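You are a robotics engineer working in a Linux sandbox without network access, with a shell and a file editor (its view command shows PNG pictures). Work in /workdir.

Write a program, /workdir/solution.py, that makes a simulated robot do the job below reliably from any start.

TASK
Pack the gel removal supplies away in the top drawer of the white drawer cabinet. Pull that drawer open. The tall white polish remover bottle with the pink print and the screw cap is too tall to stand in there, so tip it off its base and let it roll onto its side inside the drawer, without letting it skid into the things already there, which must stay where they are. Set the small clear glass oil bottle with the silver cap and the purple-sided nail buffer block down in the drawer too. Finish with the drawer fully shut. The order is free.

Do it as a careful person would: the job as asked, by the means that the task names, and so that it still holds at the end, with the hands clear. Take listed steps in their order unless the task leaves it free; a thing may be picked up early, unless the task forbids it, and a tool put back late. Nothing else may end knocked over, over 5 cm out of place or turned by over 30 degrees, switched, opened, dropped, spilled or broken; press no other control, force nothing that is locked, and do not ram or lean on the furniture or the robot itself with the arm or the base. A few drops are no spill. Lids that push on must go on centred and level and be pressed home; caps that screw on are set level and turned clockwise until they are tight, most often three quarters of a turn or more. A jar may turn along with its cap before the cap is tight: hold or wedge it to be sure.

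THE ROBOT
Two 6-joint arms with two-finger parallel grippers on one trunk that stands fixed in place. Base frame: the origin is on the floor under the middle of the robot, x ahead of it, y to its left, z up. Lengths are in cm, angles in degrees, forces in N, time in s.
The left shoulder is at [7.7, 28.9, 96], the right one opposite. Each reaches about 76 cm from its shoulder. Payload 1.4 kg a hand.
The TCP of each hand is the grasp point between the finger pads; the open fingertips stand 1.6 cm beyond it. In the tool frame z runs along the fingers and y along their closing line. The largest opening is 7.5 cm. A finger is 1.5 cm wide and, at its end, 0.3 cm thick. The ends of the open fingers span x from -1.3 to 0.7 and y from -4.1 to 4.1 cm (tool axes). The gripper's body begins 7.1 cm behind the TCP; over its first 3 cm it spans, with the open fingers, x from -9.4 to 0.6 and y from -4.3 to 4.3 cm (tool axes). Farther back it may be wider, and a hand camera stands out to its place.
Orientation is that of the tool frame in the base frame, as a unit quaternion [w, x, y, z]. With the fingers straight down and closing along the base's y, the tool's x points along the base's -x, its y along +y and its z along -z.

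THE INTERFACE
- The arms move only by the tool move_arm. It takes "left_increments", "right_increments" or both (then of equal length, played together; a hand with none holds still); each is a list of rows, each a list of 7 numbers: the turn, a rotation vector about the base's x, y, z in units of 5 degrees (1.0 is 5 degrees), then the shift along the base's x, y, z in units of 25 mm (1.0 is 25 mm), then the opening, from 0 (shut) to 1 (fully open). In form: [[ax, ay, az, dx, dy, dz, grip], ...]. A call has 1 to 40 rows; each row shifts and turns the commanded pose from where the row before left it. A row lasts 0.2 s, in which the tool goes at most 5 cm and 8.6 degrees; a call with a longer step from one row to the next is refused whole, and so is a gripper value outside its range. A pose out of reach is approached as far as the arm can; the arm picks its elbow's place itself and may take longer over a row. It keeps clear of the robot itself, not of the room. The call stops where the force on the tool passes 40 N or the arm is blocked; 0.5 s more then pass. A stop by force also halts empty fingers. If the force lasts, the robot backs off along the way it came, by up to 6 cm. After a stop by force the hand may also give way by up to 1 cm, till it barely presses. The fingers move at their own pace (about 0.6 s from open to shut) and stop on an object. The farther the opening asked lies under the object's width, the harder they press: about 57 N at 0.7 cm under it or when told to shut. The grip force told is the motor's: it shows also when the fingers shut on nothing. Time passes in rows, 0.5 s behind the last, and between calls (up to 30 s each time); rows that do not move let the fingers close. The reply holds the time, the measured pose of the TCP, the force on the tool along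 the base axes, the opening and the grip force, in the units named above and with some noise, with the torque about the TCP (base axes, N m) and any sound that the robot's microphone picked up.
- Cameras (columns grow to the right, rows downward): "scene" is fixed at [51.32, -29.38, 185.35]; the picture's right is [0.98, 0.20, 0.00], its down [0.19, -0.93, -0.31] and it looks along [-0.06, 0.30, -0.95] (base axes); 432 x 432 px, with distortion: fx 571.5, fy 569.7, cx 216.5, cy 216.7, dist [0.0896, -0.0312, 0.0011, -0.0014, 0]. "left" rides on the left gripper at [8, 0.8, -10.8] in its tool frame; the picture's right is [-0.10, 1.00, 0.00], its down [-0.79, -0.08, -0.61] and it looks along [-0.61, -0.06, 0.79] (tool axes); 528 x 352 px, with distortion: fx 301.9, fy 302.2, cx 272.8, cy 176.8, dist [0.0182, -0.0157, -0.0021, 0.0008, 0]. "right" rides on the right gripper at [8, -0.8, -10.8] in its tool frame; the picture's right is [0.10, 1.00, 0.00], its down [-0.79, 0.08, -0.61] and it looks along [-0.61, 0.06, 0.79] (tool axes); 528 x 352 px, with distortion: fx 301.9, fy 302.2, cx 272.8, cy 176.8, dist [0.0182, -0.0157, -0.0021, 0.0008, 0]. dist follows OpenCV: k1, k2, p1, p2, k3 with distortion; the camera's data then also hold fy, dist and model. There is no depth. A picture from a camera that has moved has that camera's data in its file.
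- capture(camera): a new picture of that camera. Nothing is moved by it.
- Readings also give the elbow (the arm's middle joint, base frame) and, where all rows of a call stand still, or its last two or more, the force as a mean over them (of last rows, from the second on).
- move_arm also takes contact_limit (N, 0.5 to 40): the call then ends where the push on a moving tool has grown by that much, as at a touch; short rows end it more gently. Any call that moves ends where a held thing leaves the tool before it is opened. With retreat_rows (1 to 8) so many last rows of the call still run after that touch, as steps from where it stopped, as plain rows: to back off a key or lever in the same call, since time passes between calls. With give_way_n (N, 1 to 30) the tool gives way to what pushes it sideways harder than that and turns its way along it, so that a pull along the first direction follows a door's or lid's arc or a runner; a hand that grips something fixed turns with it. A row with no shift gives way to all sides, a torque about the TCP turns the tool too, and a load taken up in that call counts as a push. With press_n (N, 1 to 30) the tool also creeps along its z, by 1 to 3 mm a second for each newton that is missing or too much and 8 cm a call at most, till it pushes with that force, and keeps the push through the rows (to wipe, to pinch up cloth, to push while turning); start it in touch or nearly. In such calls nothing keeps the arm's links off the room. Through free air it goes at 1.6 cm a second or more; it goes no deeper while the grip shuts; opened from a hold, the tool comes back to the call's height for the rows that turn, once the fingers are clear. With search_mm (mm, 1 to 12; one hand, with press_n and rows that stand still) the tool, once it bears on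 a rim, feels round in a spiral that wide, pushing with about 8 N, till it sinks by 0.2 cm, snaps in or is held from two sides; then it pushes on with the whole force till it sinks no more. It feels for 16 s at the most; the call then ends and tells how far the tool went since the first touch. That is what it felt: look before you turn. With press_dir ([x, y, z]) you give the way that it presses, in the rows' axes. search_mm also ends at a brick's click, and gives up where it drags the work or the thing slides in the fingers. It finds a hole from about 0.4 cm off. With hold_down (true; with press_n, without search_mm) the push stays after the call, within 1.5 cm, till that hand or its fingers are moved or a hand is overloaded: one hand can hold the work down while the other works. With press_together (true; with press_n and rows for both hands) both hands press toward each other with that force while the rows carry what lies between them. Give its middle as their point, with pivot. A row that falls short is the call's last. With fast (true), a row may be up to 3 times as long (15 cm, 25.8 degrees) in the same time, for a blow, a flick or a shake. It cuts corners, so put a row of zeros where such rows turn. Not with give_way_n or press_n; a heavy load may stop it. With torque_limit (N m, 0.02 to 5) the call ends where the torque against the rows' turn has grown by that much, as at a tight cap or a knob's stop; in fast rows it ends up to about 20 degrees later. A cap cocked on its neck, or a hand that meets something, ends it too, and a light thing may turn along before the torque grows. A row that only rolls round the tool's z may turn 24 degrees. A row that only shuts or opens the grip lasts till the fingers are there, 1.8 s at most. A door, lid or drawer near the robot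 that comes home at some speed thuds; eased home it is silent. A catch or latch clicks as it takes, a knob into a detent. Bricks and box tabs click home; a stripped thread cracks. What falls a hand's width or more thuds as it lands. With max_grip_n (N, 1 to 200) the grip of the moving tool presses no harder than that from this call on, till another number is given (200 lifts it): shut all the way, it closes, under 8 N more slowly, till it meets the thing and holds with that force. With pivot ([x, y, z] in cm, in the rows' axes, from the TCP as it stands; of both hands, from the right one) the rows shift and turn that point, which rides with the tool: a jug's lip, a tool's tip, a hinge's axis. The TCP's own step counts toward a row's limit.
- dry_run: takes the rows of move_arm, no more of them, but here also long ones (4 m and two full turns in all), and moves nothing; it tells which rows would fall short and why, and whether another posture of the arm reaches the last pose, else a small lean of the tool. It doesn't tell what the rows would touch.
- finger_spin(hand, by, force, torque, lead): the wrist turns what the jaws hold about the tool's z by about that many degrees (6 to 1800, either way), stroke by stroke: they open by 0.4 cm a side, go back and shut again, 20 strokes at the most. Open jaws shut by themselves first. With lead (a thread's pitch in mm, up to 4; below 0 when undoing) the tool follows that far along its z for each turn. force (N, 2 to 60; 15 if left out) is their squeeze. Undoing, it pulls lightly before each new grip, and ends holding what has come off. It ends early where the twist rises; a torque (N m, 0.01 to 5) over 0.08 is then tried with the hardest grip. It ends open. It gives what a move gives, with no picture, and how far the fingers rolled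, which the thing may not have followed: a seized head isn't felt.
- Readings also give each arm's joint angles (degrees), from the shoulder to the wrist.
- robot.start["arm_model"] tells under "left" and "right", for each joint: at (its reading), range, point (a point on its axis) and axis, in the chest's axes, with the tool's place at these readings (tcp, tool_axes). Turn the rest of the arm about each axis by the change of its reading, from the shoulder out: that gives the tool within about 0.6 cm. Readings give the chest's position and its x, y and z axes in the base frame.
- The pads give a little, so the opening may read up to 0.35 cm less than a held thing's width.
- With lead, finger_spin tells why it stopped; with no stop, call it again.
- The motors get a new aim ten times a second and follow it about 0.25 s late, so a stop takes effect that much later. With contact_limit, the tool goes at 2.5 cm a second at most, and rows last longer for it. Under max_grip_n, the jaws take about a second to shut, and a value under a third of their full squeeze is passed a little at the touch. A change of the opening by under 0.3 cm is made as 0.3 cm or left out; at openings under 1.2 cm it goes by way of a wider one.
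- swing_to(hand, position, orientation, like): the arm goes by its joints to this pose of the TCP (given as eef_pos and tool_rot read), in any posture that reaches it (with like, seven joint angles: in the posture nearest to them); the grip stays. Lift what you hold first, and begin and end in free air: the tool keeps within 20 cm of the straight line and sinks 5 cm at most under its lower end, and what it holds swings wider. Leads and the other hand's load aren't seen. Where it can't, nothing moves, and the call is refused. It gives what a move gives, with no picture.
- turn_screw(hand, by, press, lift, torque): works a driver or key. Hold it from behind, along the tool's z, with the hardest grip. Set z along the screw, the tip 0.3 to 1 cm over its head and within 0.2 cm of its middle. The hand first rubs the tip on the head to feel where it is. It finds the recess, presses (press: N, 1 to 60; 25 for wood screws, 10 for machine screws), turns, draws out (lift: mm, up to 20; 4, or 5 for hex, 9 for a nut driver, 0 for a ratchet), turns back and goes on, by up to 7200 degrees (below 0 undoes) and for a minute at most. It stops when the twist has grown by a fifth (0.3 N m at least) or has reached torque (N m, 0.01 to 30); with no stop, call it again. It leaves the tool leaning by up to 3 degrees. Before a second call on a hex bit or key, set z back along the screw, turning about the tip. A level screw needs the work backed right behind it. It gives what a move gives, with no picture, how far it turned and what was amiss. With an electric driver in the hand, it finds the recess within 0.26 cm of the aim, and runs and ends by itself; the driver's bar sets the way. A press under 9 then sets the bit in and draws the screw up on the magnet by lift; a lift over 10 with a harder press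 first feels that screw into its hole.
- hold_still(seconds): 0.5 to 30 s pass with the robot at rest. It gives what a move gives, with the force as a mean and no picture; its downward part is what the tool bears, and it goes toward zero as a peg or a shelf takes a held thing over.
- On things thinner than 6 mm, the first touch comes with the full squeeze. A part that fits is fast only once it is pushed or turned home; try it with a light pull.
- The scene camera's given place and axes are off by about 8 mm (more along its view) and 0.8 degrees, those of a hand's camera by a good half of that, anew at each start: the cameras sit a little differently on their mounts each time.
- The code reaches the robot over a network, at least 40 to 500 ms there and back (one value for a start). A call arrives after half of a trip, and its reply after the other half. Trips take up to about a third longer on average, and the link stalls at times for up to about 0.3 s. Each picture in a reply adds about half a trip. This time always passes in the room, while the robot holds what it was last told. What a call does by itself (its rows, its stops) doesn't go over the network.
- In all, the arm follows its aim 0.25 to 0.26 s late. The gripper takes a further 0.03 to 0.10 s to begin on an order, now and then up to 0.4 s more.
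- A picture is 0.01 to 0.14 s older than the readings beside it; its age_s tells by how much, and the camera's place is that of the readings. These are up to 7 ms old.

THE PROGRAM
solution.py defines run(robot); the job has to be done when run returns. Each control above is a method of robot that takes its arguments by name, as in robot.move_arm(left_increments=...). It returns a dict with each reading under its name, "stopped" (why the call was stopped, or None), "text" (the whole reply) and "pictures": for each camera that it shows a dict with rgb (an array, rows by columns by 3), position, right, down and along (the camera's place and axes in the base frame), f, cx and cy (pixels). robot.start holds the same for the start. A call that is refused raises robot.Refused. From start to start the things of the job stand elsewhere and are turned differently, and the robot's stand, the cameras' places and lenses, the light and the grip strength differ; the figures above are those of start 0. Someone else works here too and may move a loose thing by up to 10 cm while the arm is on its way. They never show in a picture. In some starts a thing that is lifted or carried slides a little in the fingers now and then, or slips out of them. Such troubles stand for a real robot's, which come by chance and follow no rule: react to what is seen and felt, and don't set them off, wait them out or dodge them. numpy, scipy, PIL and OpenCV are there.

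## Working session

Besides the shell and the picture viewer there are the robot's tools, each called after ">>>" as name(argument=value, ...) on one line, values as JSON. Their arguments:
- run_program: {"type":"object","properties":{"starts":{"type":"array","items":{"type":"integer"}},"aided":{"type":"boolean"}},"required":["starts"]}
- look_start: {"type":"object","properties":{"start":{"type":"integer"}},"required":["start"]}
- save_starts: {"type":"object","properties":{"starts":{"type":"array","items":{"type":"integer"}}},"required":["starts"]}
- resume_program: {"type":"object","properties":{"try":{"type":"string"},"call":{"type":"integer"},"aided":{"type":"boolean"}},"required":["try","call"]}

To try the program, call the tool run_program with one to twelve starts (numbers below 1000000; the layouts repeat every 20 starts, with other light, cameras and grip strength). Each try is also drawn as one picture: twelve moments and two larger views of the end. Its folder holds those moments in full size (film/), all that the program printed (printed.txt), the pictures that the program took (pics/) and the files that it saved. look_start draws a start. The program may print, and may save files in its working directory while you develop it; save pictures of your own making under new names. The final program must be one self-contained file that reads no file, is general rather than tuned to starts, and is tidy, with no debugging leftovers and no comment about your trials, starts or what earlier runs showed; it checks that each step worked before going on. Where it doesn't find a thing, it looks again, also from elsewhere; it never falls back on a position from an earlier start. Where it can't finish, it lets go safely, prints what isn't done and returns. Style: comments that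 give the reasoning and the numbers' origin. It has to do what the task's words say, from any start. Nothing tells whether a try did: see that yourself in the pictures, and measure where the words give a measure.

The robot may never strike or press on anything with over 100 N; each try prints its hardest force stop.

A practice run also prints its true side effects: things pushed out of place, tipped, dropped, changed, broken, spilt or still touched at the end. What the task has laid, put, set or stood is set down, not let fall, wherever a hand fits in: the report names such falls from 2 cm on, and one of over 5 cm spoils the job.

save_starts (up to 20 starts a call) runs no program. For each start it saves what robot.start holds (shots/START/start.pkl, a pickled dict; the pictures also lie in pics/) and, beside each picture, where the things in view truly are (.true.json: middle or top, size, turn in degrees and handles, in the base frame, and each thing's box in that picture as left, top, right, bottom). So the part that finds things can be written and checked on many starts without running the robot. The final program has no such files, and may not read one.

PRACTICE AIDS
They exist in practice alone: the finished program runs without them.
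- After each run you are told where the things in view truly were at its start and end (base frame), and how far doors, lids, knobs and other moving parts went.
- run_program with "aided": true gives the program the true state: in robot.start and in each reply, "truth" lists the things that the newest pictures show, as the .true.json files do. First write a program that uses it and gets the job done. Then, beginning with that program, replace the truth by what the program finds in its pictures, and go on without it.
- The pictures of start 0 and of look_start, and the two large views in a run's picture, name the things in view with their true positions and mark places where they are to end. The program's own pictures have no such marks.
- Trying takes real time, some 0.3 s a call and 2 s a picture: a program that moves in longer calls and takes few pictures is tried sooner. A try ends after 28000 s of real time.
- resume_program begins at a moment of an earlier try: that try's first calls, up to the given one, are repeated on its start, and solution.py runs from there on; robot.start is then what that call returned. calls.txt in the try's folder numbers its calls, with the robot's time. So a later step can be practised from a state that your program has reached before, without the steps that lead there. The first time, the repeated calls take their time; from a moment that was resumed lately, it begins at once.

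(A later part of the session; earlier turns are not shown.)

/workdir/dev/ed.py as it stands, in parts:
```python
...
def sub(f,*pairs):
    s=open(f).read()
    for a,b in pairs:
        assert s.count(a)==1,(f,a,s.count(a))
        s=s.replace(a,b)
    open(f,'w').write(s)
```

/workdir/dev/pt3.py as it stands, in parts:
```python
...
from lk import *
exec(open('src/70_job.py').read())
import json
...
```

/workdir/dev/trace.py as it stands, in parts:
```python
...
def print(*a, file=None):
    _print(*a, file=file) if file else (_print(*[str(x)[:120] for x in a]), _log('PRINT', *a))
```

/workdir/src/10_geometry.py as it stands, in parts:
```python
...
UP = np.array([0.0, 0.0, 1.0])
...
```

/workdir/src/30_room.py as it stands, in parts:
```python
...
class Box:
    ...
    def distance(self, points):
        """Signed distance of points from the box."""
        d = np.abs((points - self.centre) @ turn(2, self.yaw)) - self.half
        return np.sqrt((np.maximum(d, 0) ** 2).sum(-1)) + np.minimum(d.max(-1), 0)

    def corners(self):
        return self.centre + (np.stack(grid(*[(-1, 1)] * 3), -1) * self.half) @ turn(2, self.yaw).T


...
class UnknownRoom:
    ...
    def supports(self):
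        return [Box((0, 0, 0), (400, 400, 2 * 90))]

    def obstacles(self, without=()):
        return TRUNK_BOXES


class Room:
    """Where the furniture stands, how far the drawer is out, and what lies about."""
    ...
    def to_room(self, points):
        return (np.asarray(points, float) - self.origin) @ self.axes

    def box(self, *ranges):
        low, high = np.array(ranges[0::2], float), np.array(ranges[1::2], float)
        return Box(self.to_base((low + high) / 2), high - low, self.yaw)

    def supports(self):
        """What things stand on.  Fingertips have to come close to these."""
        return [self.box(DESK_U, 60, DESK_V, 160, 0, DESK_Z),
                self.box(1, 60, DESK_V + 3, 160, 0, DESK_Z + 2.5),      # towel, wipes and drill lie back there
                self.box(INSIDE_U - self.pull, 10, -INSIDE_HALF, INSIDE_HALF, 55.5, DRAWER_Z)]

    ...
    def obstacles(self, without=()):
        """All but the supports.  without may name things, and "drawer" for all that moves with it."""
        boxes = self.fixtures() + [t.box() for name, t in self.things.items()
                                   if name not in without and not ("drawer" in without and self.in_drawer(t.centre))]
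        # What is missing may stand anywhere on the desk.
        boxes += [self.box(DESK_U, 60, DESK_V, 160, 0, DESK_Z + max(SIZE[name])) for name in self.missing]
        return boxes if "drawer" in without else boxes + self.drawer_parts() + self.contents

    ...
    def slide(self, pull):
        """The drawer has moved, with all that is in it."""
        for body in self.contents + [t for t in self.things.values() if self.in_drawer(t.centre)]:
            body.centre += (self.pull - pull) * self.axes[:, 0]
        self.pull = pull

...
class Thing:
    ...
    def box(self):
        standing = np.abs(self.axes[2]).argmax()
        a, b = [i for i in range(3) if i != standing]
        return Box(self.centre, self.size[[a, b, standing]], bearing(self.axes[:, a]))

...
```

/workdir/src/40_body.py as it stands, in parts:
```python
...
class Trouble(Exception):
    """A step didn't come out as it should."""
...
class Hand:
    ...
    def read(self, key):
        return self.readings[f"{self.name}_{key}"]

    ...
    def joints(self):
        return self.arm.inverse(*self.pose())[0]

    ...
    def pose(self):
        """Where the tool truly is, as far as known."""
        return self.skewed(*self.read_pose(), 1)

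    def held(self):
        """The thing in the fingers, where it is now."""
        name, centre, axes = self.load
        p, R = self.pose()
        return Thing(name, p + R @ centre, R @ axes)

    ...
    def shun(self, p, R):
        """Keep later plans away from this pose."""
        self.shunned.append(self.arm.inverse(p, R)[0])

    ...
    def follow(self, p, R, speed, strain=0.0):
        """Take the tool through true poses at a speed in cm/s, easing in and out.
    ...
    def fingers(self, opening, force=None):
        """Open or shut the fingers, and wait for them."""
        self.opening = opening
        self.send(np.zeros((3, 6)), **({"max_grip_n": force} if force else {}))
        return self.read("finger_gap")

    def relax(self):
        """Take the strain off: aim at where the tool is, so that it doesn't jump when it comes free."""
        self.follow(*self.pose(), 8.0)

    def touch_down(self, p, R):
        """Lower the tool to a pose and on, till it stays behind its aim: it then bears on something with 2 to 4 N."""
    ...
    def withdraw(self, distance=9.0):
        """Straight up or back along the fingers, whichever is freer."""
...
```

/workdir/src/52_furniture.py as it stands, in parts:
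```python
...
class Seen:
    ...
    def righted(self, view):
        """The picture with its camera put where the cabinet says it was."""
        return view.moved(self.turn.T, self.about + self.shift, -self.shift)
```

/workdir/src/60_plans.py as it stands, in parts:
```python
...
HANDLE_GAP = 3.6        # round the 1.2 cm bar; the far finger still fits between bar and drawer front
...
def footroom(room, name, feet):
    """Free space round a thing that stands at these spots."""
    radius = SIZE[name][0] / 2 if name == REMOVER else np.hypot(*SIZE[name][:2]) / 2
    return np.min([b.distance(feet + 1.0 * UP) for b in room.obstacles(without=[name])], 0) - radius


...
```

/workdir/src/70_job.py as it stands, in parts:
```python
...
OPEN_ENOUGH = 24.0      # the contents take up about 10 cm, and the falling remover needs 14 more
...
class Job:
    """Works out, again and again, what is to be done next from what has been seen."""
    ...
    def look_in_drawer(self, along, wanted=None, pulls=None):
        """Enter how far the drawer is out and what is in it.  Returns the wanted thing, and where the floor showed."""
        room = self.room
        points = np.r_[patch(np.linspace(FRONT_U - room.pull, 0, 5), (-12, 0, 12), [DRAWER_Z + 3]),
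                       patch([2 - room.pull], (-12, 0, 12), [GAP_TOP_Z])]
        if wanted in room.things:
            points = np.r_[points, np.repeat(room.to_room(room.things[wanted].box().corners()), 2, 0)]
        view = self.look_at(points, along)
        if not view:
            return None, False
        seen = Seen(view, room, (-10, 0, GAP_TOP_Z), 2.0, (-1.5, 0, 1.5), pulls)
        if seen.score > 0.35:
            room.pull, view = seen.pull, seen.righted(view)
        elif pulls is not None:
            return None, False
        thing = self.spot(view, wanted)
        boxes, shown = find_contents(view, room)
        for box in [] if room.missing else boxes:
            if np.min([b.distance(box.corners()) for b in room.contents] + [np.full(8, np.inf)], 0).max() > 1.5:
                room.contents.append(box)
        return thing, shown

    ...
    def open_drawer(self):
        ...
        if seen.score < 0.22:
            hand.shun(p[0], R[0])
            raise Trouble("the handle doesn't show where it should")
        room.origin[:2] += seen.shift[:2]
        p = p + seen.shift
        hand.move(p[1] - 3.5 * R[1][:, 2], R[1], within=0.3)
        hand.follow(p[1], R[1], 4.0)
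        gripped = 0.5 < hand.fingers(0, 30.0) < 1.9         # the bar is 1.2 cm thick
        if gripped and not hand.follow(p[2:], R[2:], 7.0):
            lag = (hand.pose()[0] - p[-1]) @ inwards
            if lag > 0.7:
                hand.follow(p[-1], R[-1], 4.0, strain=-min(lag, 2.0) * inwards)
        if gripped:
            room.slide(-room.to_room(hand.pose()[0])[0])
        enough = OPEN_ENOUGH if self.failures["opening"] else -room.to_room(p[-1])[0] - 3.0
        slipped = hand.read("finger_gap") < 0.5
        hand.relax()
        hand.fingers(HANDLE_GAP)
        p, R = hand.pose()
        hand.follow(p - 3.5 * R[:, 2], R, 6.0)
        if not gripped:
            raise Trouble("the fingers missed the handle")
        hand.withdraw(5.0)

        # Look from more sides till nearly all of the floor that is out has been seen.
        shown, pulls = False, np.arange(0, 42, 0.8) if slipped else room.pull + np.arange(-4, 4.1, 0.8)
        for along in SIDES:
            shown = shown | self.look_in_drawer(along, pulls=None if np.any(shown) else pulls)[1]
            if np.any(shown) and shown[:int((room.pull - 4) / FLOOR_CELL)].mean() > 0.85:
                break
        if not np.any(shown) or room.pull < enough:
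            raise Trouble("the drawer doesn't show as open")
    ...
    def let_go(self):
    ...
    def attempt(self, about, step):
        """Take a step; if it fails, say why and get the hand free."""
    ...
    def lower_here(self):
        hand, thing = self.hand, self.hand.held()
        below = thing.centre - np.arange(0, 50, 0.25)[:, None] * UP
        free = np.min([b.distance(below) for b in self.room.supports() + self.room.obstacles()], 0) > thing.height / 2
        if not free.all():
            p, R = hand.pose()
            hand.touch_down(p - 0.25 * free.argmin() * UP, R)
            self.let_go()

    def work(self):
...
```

```bash
cd /workdir && cat src/50_sight.py src/52_furniture.py src/55_find.py
```

```text
# --------------------------------------------------------------------------
# Seeing.  Furniture and things are found by moving a model of them until its
# outline lies on the picture's edges and its faces on the right colours.
# --------------------------------------------------------------------------


def blurred(image, sigma):
    return cv2.GaussianBlur(np.asarray(image, np.float32), (0, 0), sigma)


def ramp(x, low, high):
    """From -1 at low to 1 at high."""
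    return np.clip(2 * (x - low) / (high - low) - 1, -1, 1)


def tints(rgb):
    """Log ratios of red and of blue to green, with the camera's colour cast taken out.

    The robot, the desk and the cabinet are all neutral, so the commonest tint near neutral is the cast.
    """
    log = np.log(blurred(rgb, 1.0) + 8)
    red, blue = log[..., 0] - log[..., 1], log[..., 2] - log[..., 1]
    lit = (rgb[..., 1] > 25) & (rgb.max(-1) < 245)
    counts = np.histogram2d(red[lit], blue[lit], 81, [(-0.405, 0.405)] * 2)[0]
    a, b = grid(*[np.linspace(-0.4, 0.4, 81)] * 2)
    cast = (blurred(counts, 2.5).ravel() * np.exp(-(a * a + b * b) / (2 * 0.17 ** 2))).argmax()
    return red - a[cast], blue - b[cast]


class Model:
    """What a picture shows of a body: short pieces of its edges, and spots of colour (own frame)."""

    def __init__(self, step, own=None):
        self.step = step
        self.own = own                          # a colour that ends at the body's outline
        self.edges = np.zeros((0, 4, 3))        # the two ends, and the normals of the faces on either side
        self.sharp = np.zeros(0, bool)          # a crease shows from anywhere, a soft edge only as outline
        self.spots = {}                         # by colour: place, and normal times area

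    def line(self, a, b, one, other=None):
        """An edge between two faces, or a line drawn on one."""
        ends = np.linspace(a, b, 1 + max(1, round(np.linalg.norm(np.subtract(b, a)) / self.step)))
        pieces = np.stack(np.broadcast_arrays(ends[:-1], ends[1:], one, one if other is None else other), 1)
        self.edges = np.concatenate([self.edges, pieces])
        self.sharp = np.r_[self.sharp, [other is None or np.dot(one, other) < 0.5] * len(pieces)]

    def face(self, corners, colour=None):
        """Four corners, anticlockwise as seen from outside.  Returns the normal."""
        a, b, c, d = np.array(corners, float)
        area = np.cross(c - a, d - b) / 2
        if colour:
            counts = [max(1, round(np.linalg.norm(side) / self.step / 1.5)) for side in (b - a, d - a)]
            s, t = (x[:, None] for x in grid(*[(np.arange(n) + 0.5) / n for n in counts]))
            places = (1 - t) * (a + s * (b - a)) + t * (d + s * (c - d))
            spots = np.stack(np.broadcast_arrays(places, area / len(places)), 1)
            self.spots[colour] = np.concatenate([self.spots.get(colour, np.zeros((0, 2, 3))), spots])
        return unit(area)

    def loft(self, rings, colours):
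        """A closed body over rings of corners; colours are those of its base, its bands and its top."""
        rings = np.array(rings, float)
        rings = np.concatenate([0 * rings[:1] + rings[0].mean(0), rings, 0 * rings[:1] + rings[-1].mean(0)])
        bands, corners = range(len(rings) - 1), range(rings.shape[1])
        normals = [[self.face([rings[k, i - 1], rings[k, i], rings[k + 1, i], rings[k + 1, i - 1]], colours[k])
                    for i in corners] for k in bands]
        for k, i in itertools.product(bands[1:], corners):
            if normals[k - 1][i] @ (rings[k + 1, i] - rings[k, i]) < 0:      # a hollow edge is mostly hidden
                self.line(rings[k, i - 1], rings[k, i], normals[k - 1][i], normals[k][i])
            if k < bands[-1]:
                self.line(rings[k, i - 1], rings[k + 1, i - 1], normals[k][i - 1], normals[k][i])


class Sight:
    """A picture, prepared for fitting models.  All its maps run from -1 (no) to 1 (yes), and are 0 where hidden."""

    def __init__(self, view, furniture=False):
        self.view = view
        rgb = blurred(view.rgb, 0.8)
        gy, gx = np.gradient(rgb, axis=(0, 1))
        xx, yy, xy = (gx * gx).sum(-1), (gy * gy).sum(-1), (gx * gy).sum(-1)
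        # Contrast counts only up to a little over the grain, so that faint edges weigh as much as harsh ones.
        light = rgb.mean(-1)
        faint = 3 * np.median(xx + yy) + (0.02 * light) ** 2 + 0.5
        crest = (xx + yy + cv2.dilate(xx + yy, np.ones((5, 5), np.uint8))) / 2
        red, blue = tints(view.rgb)
        if furniture:
            # The folds of the teal towel run beside the cabinet's edges and would be taken for them.
            faint[cv2.dilate(np.uint8(red < -0.2), np.ones((5, 5), np.uint8)) > 0] = np.inf
        neutral = ramp(np.hypot(red, blue), 0.25, 0.1)
        olive = np.maximum(-blue - 2.0 * np.abs(red), 0)
        maps = {"edge": np.stack([yy - xx, -2 * xy], -1) / (crest + faint)[..., None],      # twice the edge's angle
                "teal": ramp(-red, 0.04, 0.3),
                "purple": ramp(np.minimum(np.minimum(blue, 2 * blue - red), 2.5 * red), -0.05, 0.2),
                "olive": ramp(olive - 0.7 * blurred(olive, 30), 0.0, 0.09),     # the lamp's broad glare is olive too
                "neutral": neutral,
                "white": np.minimum(neutral, ramp(light, 45, 105)),
                "grey": np.minimum(np.minimum(neutral, ramp(light, 40, 80)),
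                                   ramp(blurred(np.sqrt(xx + yy), 1.0) / (light + 20), 0.08, 0.02)),
                "shown": np.ones_like(light)}
        self.maps = {(key, 0): np.float32((image.T * view.clear.T).T) for key, image in maps.items()}

    def at(self, key, pixels, blur=0):
        if (key, blur) not in self.maps:
            gain = blur if key == "edge" else 1.0       # blurring dilutes a thin line
            self.maps[key, blur] = gain * blurred(self.maps[key, 0], blur)
        return self.view.sample(np.ascontiguousarray(self.maps[key, blur]), pixels)

    def match(self, model, centre, axes, blur, unseen=0.4):
        """How well a model fits at a stack of poses: the mean answers of its edges and of each colour.

        What is out of sight answers 0, with the weight unseen.
        """
        count = len(centre)
        eye = ((self.view.eye - centre)[:, None] @ axes)[:, 0]

        def mean(pose, pixels, answers, weights, least):
            counted = weights * (unseen + (1 - unseen) * self.at("shown", pixels))
            return np.bincount(pose, weights * answers, count) / (np.bincount(pose, counted, count) + least)

        def pixels_of(points, pose, which):
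            return self.view.project((points @ np.swapaxes(axes, 1, 2))[pose, which] + centre[pose])

        start, end, *normals = np.moveaxis(model.edges, 1, 0)
        one, other = (eye @ normal.T > (start * normal).sum(1) for normal in normals)
        pose, which = np.nonzero((one != other) | (one & model.sharp))
        a, b = pixels_of(start, pose, which), pixels_of(end, pose, which)
        x, y = (b - a).T
        c, s = self.at("edge", (a + b) / 2, blur).T
        length = np.hypot(x, y) + 1e-6
        found = {"edge": mean(pose, (a + b) / 2, (c * (x * x - y * y) + s * 2 * x * y) / length ** 2, length, 1.0)}
        if model.own:
            pixels = pixels_of((start + end) / 2 + 0.35 * unit(sum(normals)), pose, which)
            found["round it"] = mean(pose, pixels, -self.at(model.own, pixels, blur), length * (one != other)[pose, which], 1.0)
        for colour, spots in model.spots.items():
            place, area = np.moveaxis(spots, 1, 0)
            facing = (eye @ area.T - (place * area).sum(1)) / np.linalg.norm(eye, axis=1, keepdims=True)
            pose, which = np.nonzero(facing > 0)
            pixels = pixels_of(place, pose, which)
            # Less than about a square centimetre of a colour says little either way.
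            found[colour] = mean(pose, pixels, self.at(colour, pixels, blur), facing[pose, which], 0.7)
        return found

    def score(self, *placed, **options):
        """Edges and colours in one number, 1 at best."""
        found = self.match(*placed, **options)
        edge = found.pop("edge")
        return 0.65 * edge + 0.35 * np.mean(list(found.values()), 0) if found else edge


def evolve(score, guess, spread, blur):
    """The parameters x near a guess that give the best score(x, blur), and that score.

    A cloud of tries follows its best members and takes their shape, while the picture goes from
    blurred to sharp.  x is expected within about spread of the guess; farther off it has to fit better to win.
    """
    rng = np.random.default_rng(0)
    mean, shape = np.zeros(len(guess)), np.eye(len(guess))
    x = np.concatenate([[mean], rng.normal(size=(300, len(guess)))])
    weights = np.log(20.5 / np.arange(1, 21))
    weights /= weights.sum()
    for blur in np.repeat(np.geomspace(blur, 1.2, 5).round(1), 4):
        value = score(guess + x * spread, blur) - 0.003 * (x * x).sum(1)
        elite = x[np.argsort(-value)[:20]]
        shape = 0.2 * shape + 0.8 * ((elite - mean).T * weights) @ (elite - mean) + 1e-5 * np.eye(len(guess))
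        mean = weights @ elite
        x = np.concatenate([elite[:1], rng.multivariate_normal(mean, shape, 160)])
    return guess + elite[0] * spread, value.max()


def search(score, seeds, spread, blur, count=3):
    """As evolve, from the best few of many seeds that lie well apart."""
    values = np.concatenate([score(part, blur) for part in np.array_split(seeds, 1 + len(seeds) // 2000)])
    least, fits = min(values.max(), 0.6 * values.max()), []
    while len(fits) < count and values.max() >= least:
        guess = seeds[values.argmax()]
        fits.append(evolve(score, guess, spread, blur))
        values[np.linalg.norm((seeds - guess) / spread, axis=1) < 3.0] = -np.inf
    return max(fits, key=lambda fit: fit[1])


def find_mount(view, gap):
    """How far a hand's camera (given in the tool's frame) sits off its place, from its own fingers; and the score."""
    # One finger's outline: x, thickness and z.  Traced in the pictures of many mountings, whose errors average out.
    outline = [(-3.93, 0, -3.2), (-0.95, 0, 1.2), (0.6, 0.14, 1.77), (0.6, 0.8, -1.2),
               (0.6, 2.35, -5.0), (0.6, 2.35, -6.26), (-1.5, 2.45, -6.26)]
    model, sight = Model(0.5), Sight(view)
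    for side, (a, b) in itertools.product((-1, 1), zip(outline, outline[1:])):
        model.line(*(np.add([a, b], (0, gap / 2, 0)) * (1, side, 1)), (1, 0, 0))
    across = np.arange(-1.2, 1.21, 0.12)
    x, value = search(lambda x, blur: sight.score(model, -x @ view.axes.T, turn(2, 0 * x[:, 0]), blur),
                      np.stack(grid(across, across, np.arange(-2, 2.1, 0.25)), -1), (0.1, 0.1, 0.2), 2.5)
    return view.axes @ x, value


# --------------------------------------------------------------------------
# Finding the furniture (models in the room's frame).
# --------------------------------------------------------------------------

OUT, LEFT = np.array([-1.0, 0.0, 0.0]), np.array([0.0, 1.0, 0.0])


def level(u0, u1, v0, v1, z):
    return [(u0, v0, z), (u1, v0, z), (u1, v1, z), (u0, v1, z)]


def add_bar(model, z):
    """A handle's bowed bar.  Its chrome shows edges about 0.4 cm from its middle."""
    ring = 0.38 * heading(np.arange(22.5, 360, 45))[:, [1, 2, 0]]
    model.loft([ring + (u, v, z) for u, v in ((0.7, -4.3), (0.0, -1.5), (0.0, 1.5), (0.7, 4.3))], [None] * 5)


def cabinet_model(gaps, low):
    """The cabinet from its towel down to a height, with so many of the gaps over its drawers."""
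    model = Model(2.0)
    model.face(level(7.5, 48, -7.5, 15.5, CABINET_Z + 2), "teal")
    model.face(level(FRONT_U + 0.5, 40, -17, -10.5, CABINET_Z), "white")
    model.face(level(FRONT_U, 6.0, -17, 17, CABINET_Z), "white")
    model.face([(FRONT_U, v, z) for v, z in ((17.5, low), (-17.5, low), (-17.5, CABINET_Z), (17.5, CABINET_Z))], "white")
    model.line((FRONT_U, -CABINET_HALF, CABINET_Z), (FRONT_U, CABINET_HALF, CABINET_Z), OUT, UP)
    for z in GAP_TOP_Z - GAP_PITCH * np.arange(gaps):
        model.line((FRONT_U, -GAP_HALF, z), (FRONT_U, GAP_HALF, z), OUT)
    for z in HANDLE_Z - GAP_PITCH * np.arange(1, gaps - 1):
        add_bar(model, z)
    for side in (-1, 1):
        corner = np.array([FRONT_U, side * CABINET_HALF, CABINET_Z])
        model.line(corner, corner - 30 * OUT, side * LEFT, UP)
        model.line(corner, (FRONT_U, corner[1], low), side * LEFT, OUT)
        if gaps > 1:
            model.line((FRONT_U, side * GAP_HALF, GAP_TOP_Z), (FRONT_U, side * GAP_HALF, low), OUT)
    return model


def drawer_model(shut):
    """The top drawer's handle; and its front, where that stands out."""
    model = Model(1.0)
    add_bar(model, HANDLE_Z)
    if not shut:
        model.loft([level(FRONT_U, INSIDE_U - 0.1, -15.5, 15.5, z) for z in (55.5, GAP_TOP_Z - 0.1)], [None, None, "white"])
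    return model


def find_room(sight):
    """The room's frame from a wide picture, good to about 3 cm; and the score."""
    model = cabinet_model(0, 30.0)
    model.face(level(DESK_U, 20, DESK_V, 50, DESK_Z), "neutral")
    model.line((DESK_U, DESK_V, DESK_Z), (DESK_U, 70, DESK_Z), OUT, UP)
    model.line((DESK_U, DESK_V, DESK_Z), (30, DESK_V, DESK_Z), -LEFT, UP)
    # Wherever the cabinet stands, its towel covers the middle of the teal in the picture.
    teal = (sight.maps["teal", 0] > 0.8).astype(np.uint8)
    rows, columns = np.nonzero(cv2.erode(teal, np.ones((15, 15), np.uint8)))
    if not len(rows):
        return None, 0.0
    middle = sight.view.at_height([np.median(columns), np.median(rows)], CABINET_Z + 2) * [1, 1, 0]
    u, v, yaw = grid(range(8, 41, 3), range(-6, 16, 3), range(-100, 101, 8))        # it faces the robot, more or less
    (x, y, _, yaw), value = search(lambda x, blur: sight.score(model, x[:, :3], turn(2, x[:, 3]), blur, unseen=0.7),
                                   np.c_[middle - apply(turn(2, yaw), np.c_[u, v, 0 * u]), yaw], (2.5, 2.5, 1.5, 4.0), 6.0)
    return Room((x, y), yaw), value


class Seen:
    """How the cabinet shows against where it is thought to be: turned about one of its points, and shifted.

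    The point is sought within reach, the roll about the line of sight within rolls, and the drawer at pulls.
    """

    def __init__(self, view, room, about, reach, rolls=(0,), pulls=None, tilt=1.0):
        pulls = [room.pull] if pulls is None else pulls
        shut = max(pulls) < 5
        sight, about = Sight(view, furniture=True), room.to_base(about)
        cabinet = cabinet_model(5, 20.0) if shut else cabinet_model(1, GAP_TOP_Z)
        drawer = drawer_model(shut)

        def score(x, blur):
            R = from_rotvec(x[:, 3:6] @ view.axes.T)
            origin, axes = about + x[:, :3] @ view.axes.T + R @ (room.origin - about), R @ room.axes
            share = 0.2 if shut else 0.5
            return ((1 - share) * sight.score(cabinet, origin, axes, blur, unseen=0.2)
                    + share * sight.score(drawer, origin - x[:, 6:] * axes[:, :, 0], axes, blur))

        step = 4.0 * np.linalg.norm(about - view.eye) / view.focal[0]       # four pixels
        across = np.arange(-reach, reach + step, step)
        seeds = np.stack(grid(across, across, np.array([-0.4, 0, 0.4]) * reach, [0], [0], rolls, pulls), -1)
        spread = (step, step, 0.2 * reach + 0.2, tilt, tilt, 0.7 * tilt, 0.5 if len(pulls) > 1 else 1e-3)
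        x, self.score = search(score, seeds, spread, 3.0)
        self.about, self.shift, self.pull = about, view.axes @ x[:3], x[6]
        self.turn = from_rotvec(view.axes @ x[3:6])

    def undo(self, point):
        """Where a point that goes with the camera lies, if the cabinet stands as thought."""
        return self.about + (point - self.about - self.shift) @ self.turn

    def righted(self, view):
        """The picture with its camera put where the cabinet says it was."""
        return view.moved(self.turn.T, self.about + self.shift, -self.shift)


# --------------------------------------------------------------------------
# Finding the three things.  Their profiles were traced in close pictures.
# --------------------------------------------------------------------------


def circle(radius, z, corners=16):
    return radius * heading(np.arange(corners) * 360 / corners) + z * UP


def oblong(a, b, z, bevel=0.0):
    """The corners of a level rectangle with half sides a and b."""
    half = [(a, b - bevel), (a - bevel, b), (bevel - a, b), (-a, b - bevel)] if bevel else [(a, b), (-a, b)]
    return np.array([(s * x, s * y, z) for s in (1, -1) for x, y in half])


def thing_model(name):
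    model = Model(1.0) if name == REMOVER else Model(0.6, "olive" if name == OIL else "grey")
    base = -SIZE[name][2] / 2
    if name == REMOVER:
        profile = [(2.1, 0.0), (2.42, 0.5), (2.42, 9.0), (2.1, 9.9), (1.1, 11.1), (1.1, 11.8), (1.4, 11.8), (1.4, 13.6)]
        model.loft([circle(r, base + z) for r, z in profile], ["white"] * 4 + [None] * 3 + ["teal"] * 2)
    elif name == OIL:
        profile = [(1.75, 0.0), (1.75, 3.7), (1.4, 4.25)]
        model.loft([oblong(r, r, base + z, 0.35) for r, z in profile], ["olive", "olive", "olive", None])
        model.loft([circle(0.85, base + z, 12) for z in (4.4, 7.2)], [None, "neutral", "neutral"])
    else:
        model.loft([oblong(1.8, 1.35, z) for z in (base, -base)], ["grey", "purple", "grey"])
    return model


MODELS = {name: thing_model(name) for name in SIZE}
# How each can rest, with the bearings that look different; and a point on it whose colour gives it away.
RESTS = {REMOVER: [(np.eye(3), range(1)), (turn(1, 90), range(0, 360, 12))],
         OIL: [(np.eye(3), range(0, 90, 30)), (turn(1, 90), range(0, 360, 30))],
         BUFFER: [(np.eye(3), range(0, 180, 20)), (turn(0, 90), range(0, 180, 20)), (turn(1, 90), range(0, 180, 20))]}
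# False fits stay under these scores; true ones, of things in plain sight, are 0.1 to 0.3 higher.
SURE = {REMOVER: 0.43, OIL: 0.35, BUFFER: 0.38}
FLOOR_CELL = 0.25
MARKS = {REMOVER: ((0, 0, 6.0), "teal"), OIL: ((0, 0, -1.8), "olive"), BUFFER: ((0, 0, 0.3), "grey")}


def find_thing(sight, name, feet):
    """The best fit of a thing that rests, in whichever way, over one of these spots; and the score."""
    best = None, 0.0
    mark, colour = MARKS[name]
    for odd, (rest, bearings) in enumerate(RESTS[name]):
        def placed(x):
            return x[:, :3], turn(0, x[:, 3]) @ turn(1, x[:, 4]) @ turn(2, x[:, 5]) @ rest

        spot, way = grid(range(len(feet)), bearings)
        seeds = np.c_[feet[spot.astype(int)] + UP * (np.abs(rest[2]) @ SIZE[name]) / 2, 0 * way, 0 * way, way]
        pixels = sight.view.project(seeds[:, :3] + placed(seeds)[1] @ mark)
        likely = np.where(sight.view.shows(pixels), sight.at(colour, pixels, 1.5), -1)
        seeds = seeds[np.argsort(-likely)[:min(6000, (likely > -0.8).sum())]]
        if not len(seeds):
            continue
        scale = sight.view.focal[0] / np.linalg.norm(seeds[:, :3] - sight.view.eye, axis=1).min()      # pixels per cm
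        # The camera's own height and lean are a little uncertain, so the thing's are left as free.
        x, value = search(lambda x, blur: sight.score(MODELS[name], *placed(x), blur), seeds,
                          (0.7, 0.7, 0.6, 1.5, 1.5, 10.0), np.clip(0.3 * scale, 1.5, 5.0).round(1), 4)
        # Standing on its base is the likeliest, so another way has to fit clearly better.
        value -= 0.04 * bool(odd)
        if value > best[1] and np.abs(seeds[:, 2] - x[2]).min() < 2.8:
            best = Thing(name, x[:3], turn(2, x[5]) @ rest), value
    return best




def share_in_sight(view, thing):
    return view.shows(view.project(thing.centre + MODELS[thing.name].edges[:, 0] @ thing.axes.T)).mean()


def find_contents(view, room):
    """Boxes round whatever else stands out from the open drawer's dark floor; and where the floor was in sight."""
    view, cell = copy.copy(view), FLOOR_CELL
    for body in room.drawer_parts()[0], room.box(FRONT_U, 30, -CABINET_HALF, CABINET_HALF, GAP_TOP_Z, CABINET_Z):
        view.hide(body.corners(), 6)
    for thing in room.things.values():
        view.hide(thing.box().corners(), 8)
    us = np.arange(INSIDE_U + 1, INSIDE_U + INSIDE_LENGTH, cell) - room.pull
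    vs = np.arange(0.5 - INSIDE_HALF, INSIDE_HALF - 0.5, cell)
    floor = np.stack(grid(us, vs, [DRAWER_Z + 2.0]), -1).reshape(len(us), len(vs), 3)
    pixels = view.project(room.to_base(floor))
    shown = view.shows(pixels) & (floor[..., 0] < FRONT_U - 1)
    if not shown.any():
        return [], shown
    light = view.sample(blurred(view.rgb.max(-1), 1.0), pixels)
    # The floor's stains are up to 1.6 times as light as the floor; the things are at least twice as light.
    bright = np.uint8(shown & (light > 1.6 * np.median(light[shown]) + 15))
    boxes = []
    for outline in cv2.findContours(bright, cv2.RETR_EXTERNAL, cv2.CHAIN_APPROX_SIMPLE)[0]:
        if cv2.contourArea(outline) * cell ** 2 > 2.0:
            (v, u), (wide, long), angle = cv2.minAreaRect(outline)
            # A single picture tells no height; the tallest of them, the brush, is 3.5 cm high.
            middle = room.to_base([us[0] + u * cell, vs[0] + v * cell, DRAWER_Z + 1.75])
            boxes.append(Box(middle, (long * cell + 0.4, wide * cell + 0.4, 3.5), room.yaw - angle))
    return boxes, shown
```

```bash
cd /workdir && cat dev/trace.py dev/ed.py; ls runs | tail -30
```

```text
# ---- development tracing (not part of the final program)
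import pickle, time
np.set_printoptions(precision=2, suppress=True, linewidth=200)
_J = {}
def _log(*a):
    with open('log.txt', 'a') as f: print('%.0f' % _J['job'].hand.readings['time_s'] if _J else '', *a, file=f)
def _rr(p): return _J['job'].room.to_room(p)
def _wrap(cls, name, before=None, after=None):
    f = getattr(cls, name) if cls else globals()[name]
    def g(*a, **k):
        if before: before(*a, **k)
        t0 = time.process_time(); r = f(*a, **k)
        if after: after(r, time.process_time() - t0, *a, **k)
        return r
    if cls: setattr(cls, name, g)
    else: globals()[name] = g
def _looked(v, dt, h):
    _J['n'] = _J.get('n', -1) + 1; j = _J['job']
    pickle.dump(dict(view=vars(v), room=j.room and (j.room.origin, j.room.yaw, j.room.pull), hand=h.name, pose=h.pose(), step=_J.get('step'), truth=_J.get('truth')), open('look_%02d.pkl' % _J['n'], 'wb'))
    _log('look', _J['n'], h.name, 'at', _rr(h.pose()[0]) if j.room else '', 'z', h.pose()[1][:, 2])
_wrap(Job, '__init__', after=lambda r, dt, s, robot: (_J.update(job=s), _log('mounts', [h.mount for h in s.hands])))
_wrap(Hand, 'look', after=_looked)
class _Robot:
    def __init__(s, r): s.r = r; s.start = r.start; s.Refused = r.Refused; s.move_arm = r.move_arm
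    def capture(s, camera):
        x = s.r.capture(camera=camera); _J['truth'] = x.get('truth'); return x
_run = run
def run(robot): _run(_Robot(robot))
def _err(t):
    n = {REMOVER: 'polish remover bottle', OIL: 'cuticle oil bottle', BUFFER: 'nail buffer'}[t.name]
    x = next((x for x in _J.get('truth') or [] if x['name'] == n and (t.name != BUFFER or abs(x['size'][1] - 2.7) < .01)), None)
    return ('err', t.centre - x['centre'] - (x['tilt'] < 45) * UP * (SIZE[t.name][2] - x['size'][2]) / 2, 'tilt', x['tilt']) if x else ()
def _errh(s):
    x = next((x for x in _J.get('truth') or [] if x['name'] == 'top drawer'), None)
    return ('true handle', _rr(x['handles'][0]), x['now']) if x else ()
_wrap(Job, 'attempt', lambda s, about, step: (_J.update(step=about), _log('==', about)), lambda r, dt, s, about, step: _log('== done' if r else '== FAILED', about, 'cpu %.0f' % dt, 'pull %.1f' % s.room.pull if s.room else '', {n[:3]: (_rr(t.centre), t.lying) for n, t in s.room.things.items()} if s.room else ''))
_wrap(Job, 'next_step', after=lambda r, dt, s: _log('planned in %.1f' % dt))
_wrap(Job, 'plan_for', after=lambda c, dt, s, name: _log('plan', name, 'cost %.1f' % c.cost, c.hand and (c.hand.name, c.R[:, 2], c.width, 'lean', c.places.lean, 'z', round(c.places.centre[0][2]))))
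_wrap(Seen, '__init__', after=lambda r, dt, s, *a, **k: _log('  seen %.2f' % s.score, s.shift, to_rotvec(s.turn), 'pull %.1f' % s.pull, *_errh(s)))
_wrap(None, 'find_room', after=lambda r, dt, s: _log('  room %.2f' % r[1], r[0] and (r[0].origin, r[0].yaw)))
_wrap(None, 'find_thing', after=lambda r, dt, s, name, feet: r[0] and r[1] > SURE[name] - .12 and _log('  ', name[:3], '%.2f' % r[1], 'ok' if r[1] > SURE[name] else 'no', _rr(r[0].centre), 'h', r[0].height, 'yaw %.0f' % bearing(r[0].axes[:, 2 if r[0].lying else 0]), 'sight %.2f' % share_in_sight(s.view, r[0]), *_err(r[0])))
_wrap(None, 'find_contents', after=lambda r, dt, v, room: _log('  contents', [(_rr(b.centre)[:2], 2 * b.half[:2]) for b in r[0]]))
_wrap(Hand, 'fingers', after=lambda r, dt, h, *a: _log('fingers', h.name, a, '->', r, 'at', _rr(h.pose()[0]), 'slack', h.slack[:3]))
_wrap(Hand, 'touch_down', after=lambda r, dt, h, p, R: _log('touched', h.pose()[0] - p, 'F', h.read('contact_force')))
_wrap(Hand, 'send', after=lambda r, dt, h, *a, **k: (r or 'heard' in h.readings['text']) and _log('  SEND', h.name, r, [l[:160] for l in h.readings['text'].split('\n') if not l.startswith(('left_', 'right_', 'chest', 'time_s', 'left joints', 'right joints'))], 'at', _rr(h.pose()[0])))
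_wrap(Job, 'let_go', before=lambda s: _J.update(put=s.hand.held(), puth=s.hand.name))
def _puterr(v, dt, h):
    t = _J.pop('put', None)
    if t: _log('  PUT', t.name[:3], _J['puth'], 'meant', _rr(t.centre), 'in' if _J['job'].room.in_drawer(t.centre) else 'desk', *[x @ _J['job'].room.axes if isinstance(x, np.ndarray) else x for x in _err(t)])
_wrap(Hand, 'look', after=_puterr)
_print = print
def print(*a, file=None):
    _print(*a, file=file) if file else (_print(*[str(x)[:120] for x in a]), _log('PRINT', *a))
import os; os.chdir('/workdir')
def sub(f,*pairs):
    s=open(f).read()
    for a,b in pairs:
        assert s.count(a)==1,(f,a,s.count(a))
        s=s.replace(a,b)
    open(f,'w').write(s)
018_start15
018_start16
019_start20
020_start20
021_start21
021_start31
021_start35
021_start37
021_start38
021_start39
022_start0
023_start35
024_start22
024_start23
024_start24
024_start25
024_start26
024_start27
024_start35
025_start22
025_start23
025_start28
025_start29
025_start30
025_start32
025_start33
025_start34
025_start36
026_start29
027_start29
```

```bash
cd /workdir && cut -c1-220 runs/025_start29/log.txt | sed 's/{.*//' | head -70; head -40 runs/025_start29/calls.txt | cut -c1-200
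```

```text
0 mounts [array([0.42, 0.17, 0.37]), array([ 0.31, -0.64, -0.53])]
0 == finding the cabinet
0   room 0.50 (array([64.39, -7.78,  0.  ]), -0.33960810761590476)
8 look 0 left at [-26.49   3.31  73.3 ] z [ 0.43  0.25 -0.87]
8   seen 0.46 [-1.01  0.76 -0.98] [1.31 1.8  1.98] pull 0.0 true handle [-0.39 -0.22 60.7 ] 0.0
22 look 1 right at [-17.94  -0.04  68.89] z [ 0.48 -0.13 -0.87]
22   seen 0.47 [-0.45 -1.01 -1.67] [ 0.05  2.8  -0.84] pull -0.0 true handle [ 0.05  0.56 60.7 ] 0.0
22 == done finding the cabinet cpu 7 pull 0.0 
22 planned in 0.0
22 == looking
32 look 2 left at [-34.76  32.52 105.19] z [ 0.33  0.09 -0.94]
32    pol 0.58 ok [-25.38  55.    82.34] h 13.6 yaw -2 sight 1.00 err [ 0.44  0.69 -0.41] tilt 0
32    oil 0.42 ok [-16.32  57.14  79.43] h 7.2 yaw 1 sight 1.00 err [ 0.41  0.48 -0.17] tilt 0
32    nai 0.53 ok [-20.5   38.55  76.42] h 1.3 yaw 144 sight 1.00 err [ 0.12  0.41 -0.18] tilt 0
32 == done looking cpu 3 pull 0.0 
32 planned in 0.0
32 == opening
44 look 3 right at [-5.33  0.04 66.82] z [ 0.64 -0.   -0.77]
44   seen 0.38 [-0.15  0.59 -1.06] [ 0.32 -0.19 -1.74] pull 0.0 true handle [-0.4   1.26 60.7 ] 0.0
53 fingers right (0, 30.0) -> 1.23 at [ 0.38  0.07 59.62] slack [ 0.11  0.03 -0.12]
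55   SEND right stopped in row 5 (right hand): the force on the tool passed its limit at 40 N (the readings are from after the stop); the commanded pose is now the measured one ['heard: click', 'stops so far: 1, the hard
58 fingers right (3.6,) -> 3.58 at [ 1.05  0.83 60.45] slack [ 0.11  0.03 -0.12]
66 look 4 right at [-12.65  -4.94  86.19] z [ 0.28 -0.08 -0.96]
66   seen 0.46 [-0.03 -0.63 -0.6 ] [-0.25 -0.18 -2.05] pull -0.0 true handle [-0.25  0.67 60.7 ] 0.03
66   contents []
72 look 5 right at [ -5.96 -16.88  85.75] z [ 0.17  0.29 -0.94]
72   seen 0.48 [ 0.29  0.46 -1.3 ] [ 0.05  1.49 -2.56] pull 0.2 true handle [-0.25  0.67 60.7 ] 0.03
72   contents []
83 look 6 left at [-10.59  14.46  87.3 ] z [ 0.24 -0.24 -0.94]
83   seen 0.50 [-0.41  1.27 -0.13] [-0.33 -0.25  0.55] pull -0.9 true handle [-0.25  0.67 60.7 ] 0.03
83   contents []
87   SEND left out of reach ["left hand out of reach, approached as far as the arm can: row 2 (row 2: the arm can't take that pose from this posture; short by 0.9 cm and 2.0 degrees)", 'stops so far: 1, the hardest at 40
87 PRINT opening: the left arm was stopped: out of reach
89   SEND left out of reach ["left hand out of reach, approached as far as the arm can: row 5 (row 5: the arm can't take that pose from this posture; short by 1.3 cm and 0.0 degrees)", 'stops so far: 1, the hardest at 40
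89 == FAILED opening cpu 10 pull -0.9 
89 planned in 0.0
89 == opening
92   SEND left out of reach ["left hand out of reach, approached as far as the arm can: row 1 (row 1: the arm can't take that pose from this posture; short by 0.6 cm and 3.0 degrees)", 'stops so far: 1, the hardest at 40
92 PRINT opening: the left arm was stopped: out of reach
94 == FAILED opening cpu 1 pull -0.9 
94 planned in 0.0
94 == opening
96   SEND left out of reach ["left hand out of reach, approached as far as the arm can: row 1 (row 1: the arm can't take that pose from this posture; short by 1.0 cm and 3.0 degrees)", 'stops so far: 1, the hardest at 40
96 PRINT opening: the left arm was stopped: out of reach
99 == FAILED opening cpu 1 pull -0.9 
99 planned in 0.0
99 == opening
101   SEND left out of reach ["left hand out of reach, approached as far as the arm can: row 1 (row 1: the arm can't take that pose from this posture; short by 0.7 cm and 3.0 degrees)", 'stops so far: 1, the hardest at 4
101 PRINT opening: the left arm was stopped: out of reach
103   SEND right out of reach ['right hand out of reach, approached as far as the arm can: row 4 (row 4: joint 4 at its end (1 is at the shoulder); short by 0.7 cm and 0.0 degrees)', 'stops so far: 1, the hardest at 40 N
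103 == FAILED opening cpu 1 pull -0.9 
103 planned in 0.0
103 == opening
105   SEND left out of reach ["left hand out of reach, approached as far as the arm can: row 1 (row 1: the arm can't take that pose from this posture; short by 0.6 cm and 2.0 degrees)", 'stops so far: 1, the hardest at 4
105 PRINT opening: the left arm was stopped: out of reach
107   SEND right out of reach ['right hand out of reach, approached as far as the arm can: row 3 (row 3: joint 4 at its end (1 is at the shoulder); short by 0.7 cm and 0.0 degrees)', 'stops so far: 1, the hardest at 40 N
107 == FAILED opening cpu 1 pull -0.9 
107 planned in 0.0
107 == opening
109   SEND left out of reach ["left hand out of reach, approached as far as the arm can: row 1 (row 1: the arm can't take that pose from this posture; short by 0.6 cm and 2.0 degrees)", 'stops so far: 1, the hardest at 4
109 PRINT opening: the left arm was stopped: out of reach
111   SEND right out of reach ['right hand out of reach, approached as far as the arm can: row 3 (row 3: joint 4 at its end (1 is at the shoulder); short by 0.8 cm and 0.0 degrees)', 'stops so far: 1, the hardest at 40 N
111 == FAILED opening cpu 1 pull -0.9 
111 planned in 0.0
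111 == parking
112   SEND right out of reach ['right hand out of reach, approached as far as the arm can: row 3 (row 3: joint 4 at its end (1 is at the shoulder); short by 0.6 cm and 3.0 degrees)', 'stops so far: 1, the hardest at 40 N
112 PRINT parking: the right arm was stopped: out of reach
114   SEND right out of reach ['right hand out of reach, approached as far as the arm can: row 3 (row 3: joint 4 at its end (1 is at the shoulder); short by 0.8 cm and 0.0 degrees)', 'stops so far: 1, the hardest at 40 N
114 == FAILED parking cpu 0 pull -0.9 
114 == parking
1 4.0 s move_arm
2 8.4 s move_arm
3 8.9 s capture
4 17.4 s move_arm
5 21.7 s move_arm
6 22.1 s capture
7 29.4 s move_arm
8 32.0 s move_arm
9 32.3 s capture
10 39.2 s move_arm
11 43.9 s move_arm
12 44.2 s capture
13 47.9 s move_arm
14 50.2 s move_arm
15 52.7 s move_arm
16 54.6 s move_arm
17 56.0 s move_arm
18 57.7 s move_arm
19 60.3 s move_arm
20 63.0 s move_arm
21 66.5 s move_arm
22 66.9 s capture
23 72.0 s move_arm
24 72.4 s capture
25 78.9 s move_arm
26 83.3 s move_arm
27 83.6 s capture
28 87.3 s move_arm
29 89.2 s move_arm
30 91.6 s move_arm
31 93.9 s move_arm
32 96.1 s move_arm
33 98.6 s move_arm
34 101.0 s move_arm
35 102.8 s move_arm
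36 105.3 s move_arm
37 106.8 s move_arm
38 109.2 s move_arm
39 110.7 s move_arm
40 112.3 s move_arm
```

```bash
cd /workdir && python - <<'EOF'
import sys; sys.path.insert(0,'dev')
from ed import sub
sub('src/70_job.py',
('''        if gripped and not hand.follow(p[2:], R[2:], 7.0):
            lag = (hand.pose()[0] - p[-1]) @ inwards
            if lag > 0.7:
                hand.follow(p[-1], R[-1], 4.0, strain=-min(lag, 2.0) * inwards)
        if gripped:
            room.slide(-room.to_room(hand.pose()[0])[0])
        enough = OPEN_ENOUGH if self.failures["opening"] else -room.to_room(p[-1])[0] - 3.0
        slipped = hand.read("finger_gap") < 0.5
        hand.relax()
        hand.fingers(HANDLE_GAP)
        p, R = hand.pose()
        hand.follow(p - 3.5 * R[:, 2], R, 6.0)
        if not gripped:
            raise Trouble("the fingers missed the handle")
        hand.withdraw(5.0)
''','''        # The catch holds till the soft arm is strained by some cm.  Strained quickly, it would be pulled too hard.
        if gripped and not (hand.follow(p[2:4], R[2:4], 1.8) or hand.follow(p[4:], R[4:], 7.0)):
            lag = (hand.pose()[0] - p[-1]) @ inwards
            if lag > 0.7:
                hand.follow(p[-1], R[-1], 4.0, strain=-min(lag, 2.0) * inwards)
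        if gripped:
            room.slide(max(0.0, -room.to_room(hand.pose()[0])[0]))
        enough = OPEN_ENOUGH if self.failures["opening"] else -room.to_room(p[-1])[0] - 3.0
        slipped = hand.read("finger_gap") < 0.5
        hand.relax()
        hand.fingers(HANDLE_GAP)
        there, axes = hand.pose()
        hand.follow(there - 3.5 * axes[:, 2], axes, 6.0)
        if not gripped:
            raise Trouble("the fingers missed the handle")
        if room.pull < 3.0:
            room.slide(0.0)
            hand.shun(p[1], R[1])
            raise Trouble("the drawer didn't come")
        hand.withdraw(5.0)
'''),
('''            room.pull, view = seen.pull, seen.righted(view)''','''            room.pull, view = max(seen.pull, 0.0), seen.righted(view)'''),
('''        hand, thing = self.hand, self.hand.held()
        below = thing.centre - np.arange(0, 50, 0.25)[:, None] * UP
        free = np.min([b.distance(below) for b in self.room.supports() + self.room.obstacles()], 0) > thing.height / 2
        if not free.all():
            p, R = hand.pose()
            hand.touch_down(p - 0.25 * free.argmin() * UP, R)
            self.let_go()
''','''        """Set what is held straight down, if there is bare ground under all of it."""
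        room, hand, thing = self.room, self.hand, self.hand.held()
        p, R = hand.pose()
        for support in room.supports()[::2]:
            foot = np.r_[thing.centre[:2], support.centre[2] + support.half[2]]
            rim = foot + (thing.box().corners() - thing.centre) * (1.3, 1.3, 0)
            if support.distance(rim).max() < 0.1 and footroom(room, thing.name, foot) > 0:
                hand.touch_down(p + foot + UP * thing.height / 2 - thing.centre, R)
                return self.let_go()
'''))
EOF
cat > dev/e9.py <<'EOF'


def run(robot):
    # unstick test: from the resumed moment park both hands
    job = Job(robot)
    job.room = job.hands[0].room = job.hands[1].room = Room(ORIGIN, YAW)
    job.room.pull = PULL
    for hand in job.hands:
        print(hand.name, hand.read("joint angles"), hand.joints())
        job.hand = hand
        print(job.attempt("parking", hand.park), hand.read("joint angles"))
EOF
grep -n "SEND\|PRINT\|room \|== " runs/025_start28/log.txt | cut -c1-230 | sed 's/{.*//' | head -60; sed -n 60,90p runs/025_start28/calls.txt | tr '\n' ';'
```

```text
2:0 == finding the cabinet
3:0   room 0.54 (array([ 64.5, -12.5,   0. ]), 0.1424730467019346)
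8:21 == done finding the cabinet cpu 7 pull 0.0 
10:21 == looking
15:29 == done looking cpu 3 pull 0.0 
17:29 == opening
25:70 == done opening cpu 5 pull 34.8 
28:70 == polish remover bottle
36:108 == done polish remover bottle cpu 2 pull 34.8 
38:108 == polish remover bottle
47:138 == done polish remover bottle cpu 3 pull 34.8 
51:138 == oil bottle
60:179 == done oil bottle cpu 4 pull 34.8 
64:179 == oil bottle
73:209   SEND right out of reach ["right hand out of reach, approached as far as the arm can: row 3 (row 3: the arm can't take that pose from this posture; short by 1.0 cm and 1.0 degrees)"] at [-20.52  28.67  83.44]
74:209 PRINT oil bottle: the right arm was stopped: out of reach
75:212   SEND right out of reach ["right hand out of reach, approached as far as the arm can: row 3 (row 3: the arm can't take that pose from this posture; short by 0.7 cm and 2.0 degrees)"] at [-21.47  27.17  88.27]
76:216   SEND right out of reach ["right hand out of reach, approached as far as the arm can: row 4 (row 4: the arm can't take that pose from this posture; short by 0.4 cm and 2.0 degrees)"] at [-23.23  23.65  91.88]
77:220   SEND right out of reach ["right hand out of reach, approached as far as the arm can: row 5 (row 5: the arm can't take that pose from this posture; short by 1.2 cm and 0.0 degrees)"] at [-24.43  21.01 100.1 ]
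79:234   SEND right None ['heard: thud, thud, thud, thud'] at [-24.89  20.69  80.6 ]
81:237 == FAILED oil bottle cpu 6 pull 34.8 
85:237 == oil bottle
89:244 PRINT oil bottle: it isn't where it was
90:248   SEND right out of reach ['right hand out of reach, approached as far as the arm can: row 8 (row 8: joint 4 at its end (1 is at the shoulder); short by 0.5 cm and 0.0 degrees)'] at [-26.07  18.42  95.33]
91:248 == FAILED oil bottle cpu 2 pull 34.8 
93:248 == looking
94:249   SEND right out of reach ['right hand out of reach, approached as far as the arm can: row 2 (row 2: joint 4 at its end (1 is at the shoulder); short by 0.8 cm and 4.0 degrees)'] at [-26.13  18.49  95.02]
95:249 PRINT looking: the right arm was stopped: out of reach
96:250   SEND right out of reach ['right hand out of reach, approached as far as the arm can: row 3 (row 3: joint 4 at its end (1 is at the shoulder); short by 0.9 cm and 0.0 degrees)'] at [-26.27  18.41  93.78]
97:250 == FAILED looking cpu 0 pull 34.8 
99:250 == looking
100:251   SEND right out of reach ['right hand out of reach, approached as far as the arm can: row 2 (row 2: joint 4 at its end (1 is at the shoulder); short by 1.2 cm and 4.0 degrees)'] at [-26.35  18.44  93.46]
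101:251 PRINT looking: the right arm was stopped: out of reach
102:253 == FAILED looking cpu 0 pull 34.8 
104:253 == looking
105:254   SEND right out of reach ['right hand out of reach, approached as far as the arm can: row 2 (row 2: joint 4 at its end (1 is at the shoulder); short by 0.9 cm and 4.0 degrees)'] at [-26.37  18.35  92.5 ]
106:254 PRINT looking: the right arm was stopped: out of reach
107:256 == FAILED looking cpu 0 pull 34.8 
109:256 == looking
110:258   SEND right out of reach ['right hand out of reach, approached as far as the arm can: row 2 (row 2: joint 4 at its end (1 is at the shoulder); short by 0.9 cm and 4.0 degrees)'] at [-26.36  18.44  92.35]
111:258 PRINT looking: the right arm was stopped: out of reach
112:259   SEND left out of reach ['left hand out of reach, approached as far as the arm can: row 5 (row 5: joint 4 at its end (1 is at the shoulder); short by 0.7 cm and 0.0 degrees)'] at [-31.18  55.81 113.3 ]
113:259 == FAILED looking cpu 0 pull 34.8 
115:259 == looking
116:260   SEND right out of reach ['right hand out of reach, approached as far as the arm can: row 2 (row 2: joint 4 at its end (1 is at the shoulder); short by 1.0 cm and 4.0 degrees)'] at [-26.33  18.55  91.32]
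117:260 PRINT looking: the right arm was stopped: out of reach
118:261   SEND left out of reach ['left hand out of reach, approached as far as the arm can: row 2 (row 2: joint 4 at its end (1 is at the shoulder); short by 0.7 cm and 0.0 degrees)'] at [-31.27  55.8  113.35]
119:261 == FAILED looking cpu 0 pull 34.8 
121:261 == looking
122:263   SEND right out of reach ['right hand out of reach, approached as far as the arm can: row 2 (row 2: joint 4 at its end (1 is at the shoulder); short by 0.5 cm and 3.0 degrees)'] at [-26.6   18.42  90.12]
123:263 PRINT looking: the right arm was stopped: out of reach
124:264   SEND left out of reach ['left hand out of reach, approached as far as the arm can: row 2 (row 2: joint 4 at its end (1 is at the shoulder); short by 0.6 cm and 0.0 degrees)'] at [-31.29  55.77 113.35]
125:264 == FAILED looking cpu 1 pull 34.8 
127:264 == shutting
129:273   SEND right out of reach ['right hand out of reach, approached as far as the arm can: row 2 (row 2: joint 4 at its end (1 is at the shoulder); short by 1.0 cm and 4.0 degrees)'] at [-26.55  18.55  89.88]
130:273 PRINT shutting: the right arm was stopped: out of reach
131:274   SEND right out of reach ['right hand out of reach, approached as far as the arm can: row 2 (row 2: joint 4 at its end (1 is at the shoulder); short by 0.4 cm and 1.0 degrees)'] at [-26.59  18.56  89.12]
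132:274 == FAILED shutting cpu 1 pull 34.8 
133:274 == shutting
135:277   SEND right out of reach ['right hand out of reach, approached as far as the arm can: row 2 (row 2: joint 4 at its end (1 is at the shoulder); short by 1.1 cm and 4.0 degrees)'] at [-26.75  18.55  88.13]
60 169.8 s move_arm;61 171.8 s move_arm;62 174.1 s move_arm;63 175.5 s move_arm;64 176.8 s move_arm;65 179.2 s move_arm;66 188.1 s move_arm;67 192.7 s move_arm;68 192.8 s capture;69 196.7 s move_arm;70 196.7 s capture;71 200.2 s move_arm;72 202.0 s move_arm;73 205.5 s move_arm;74 207.3 s move_arm;75 209.1 s move_arm;76 211.3 s move_arm;77 212.5 s move_arm;78 214.4 s move_arm;79 216.5 s move_arm;80 218.5 s move_arm;81 220.1 s move_arm;82 228.6 s move_arm;83 230.6 s move_arm;84 232.6 s move_arm;85 234.3 s move_arm;86 236.7 s move_arm;87 244.0 s move_arm;88 244.0 s capture;89 247.9 s move_arm;90 249.1 s move_arm;
```

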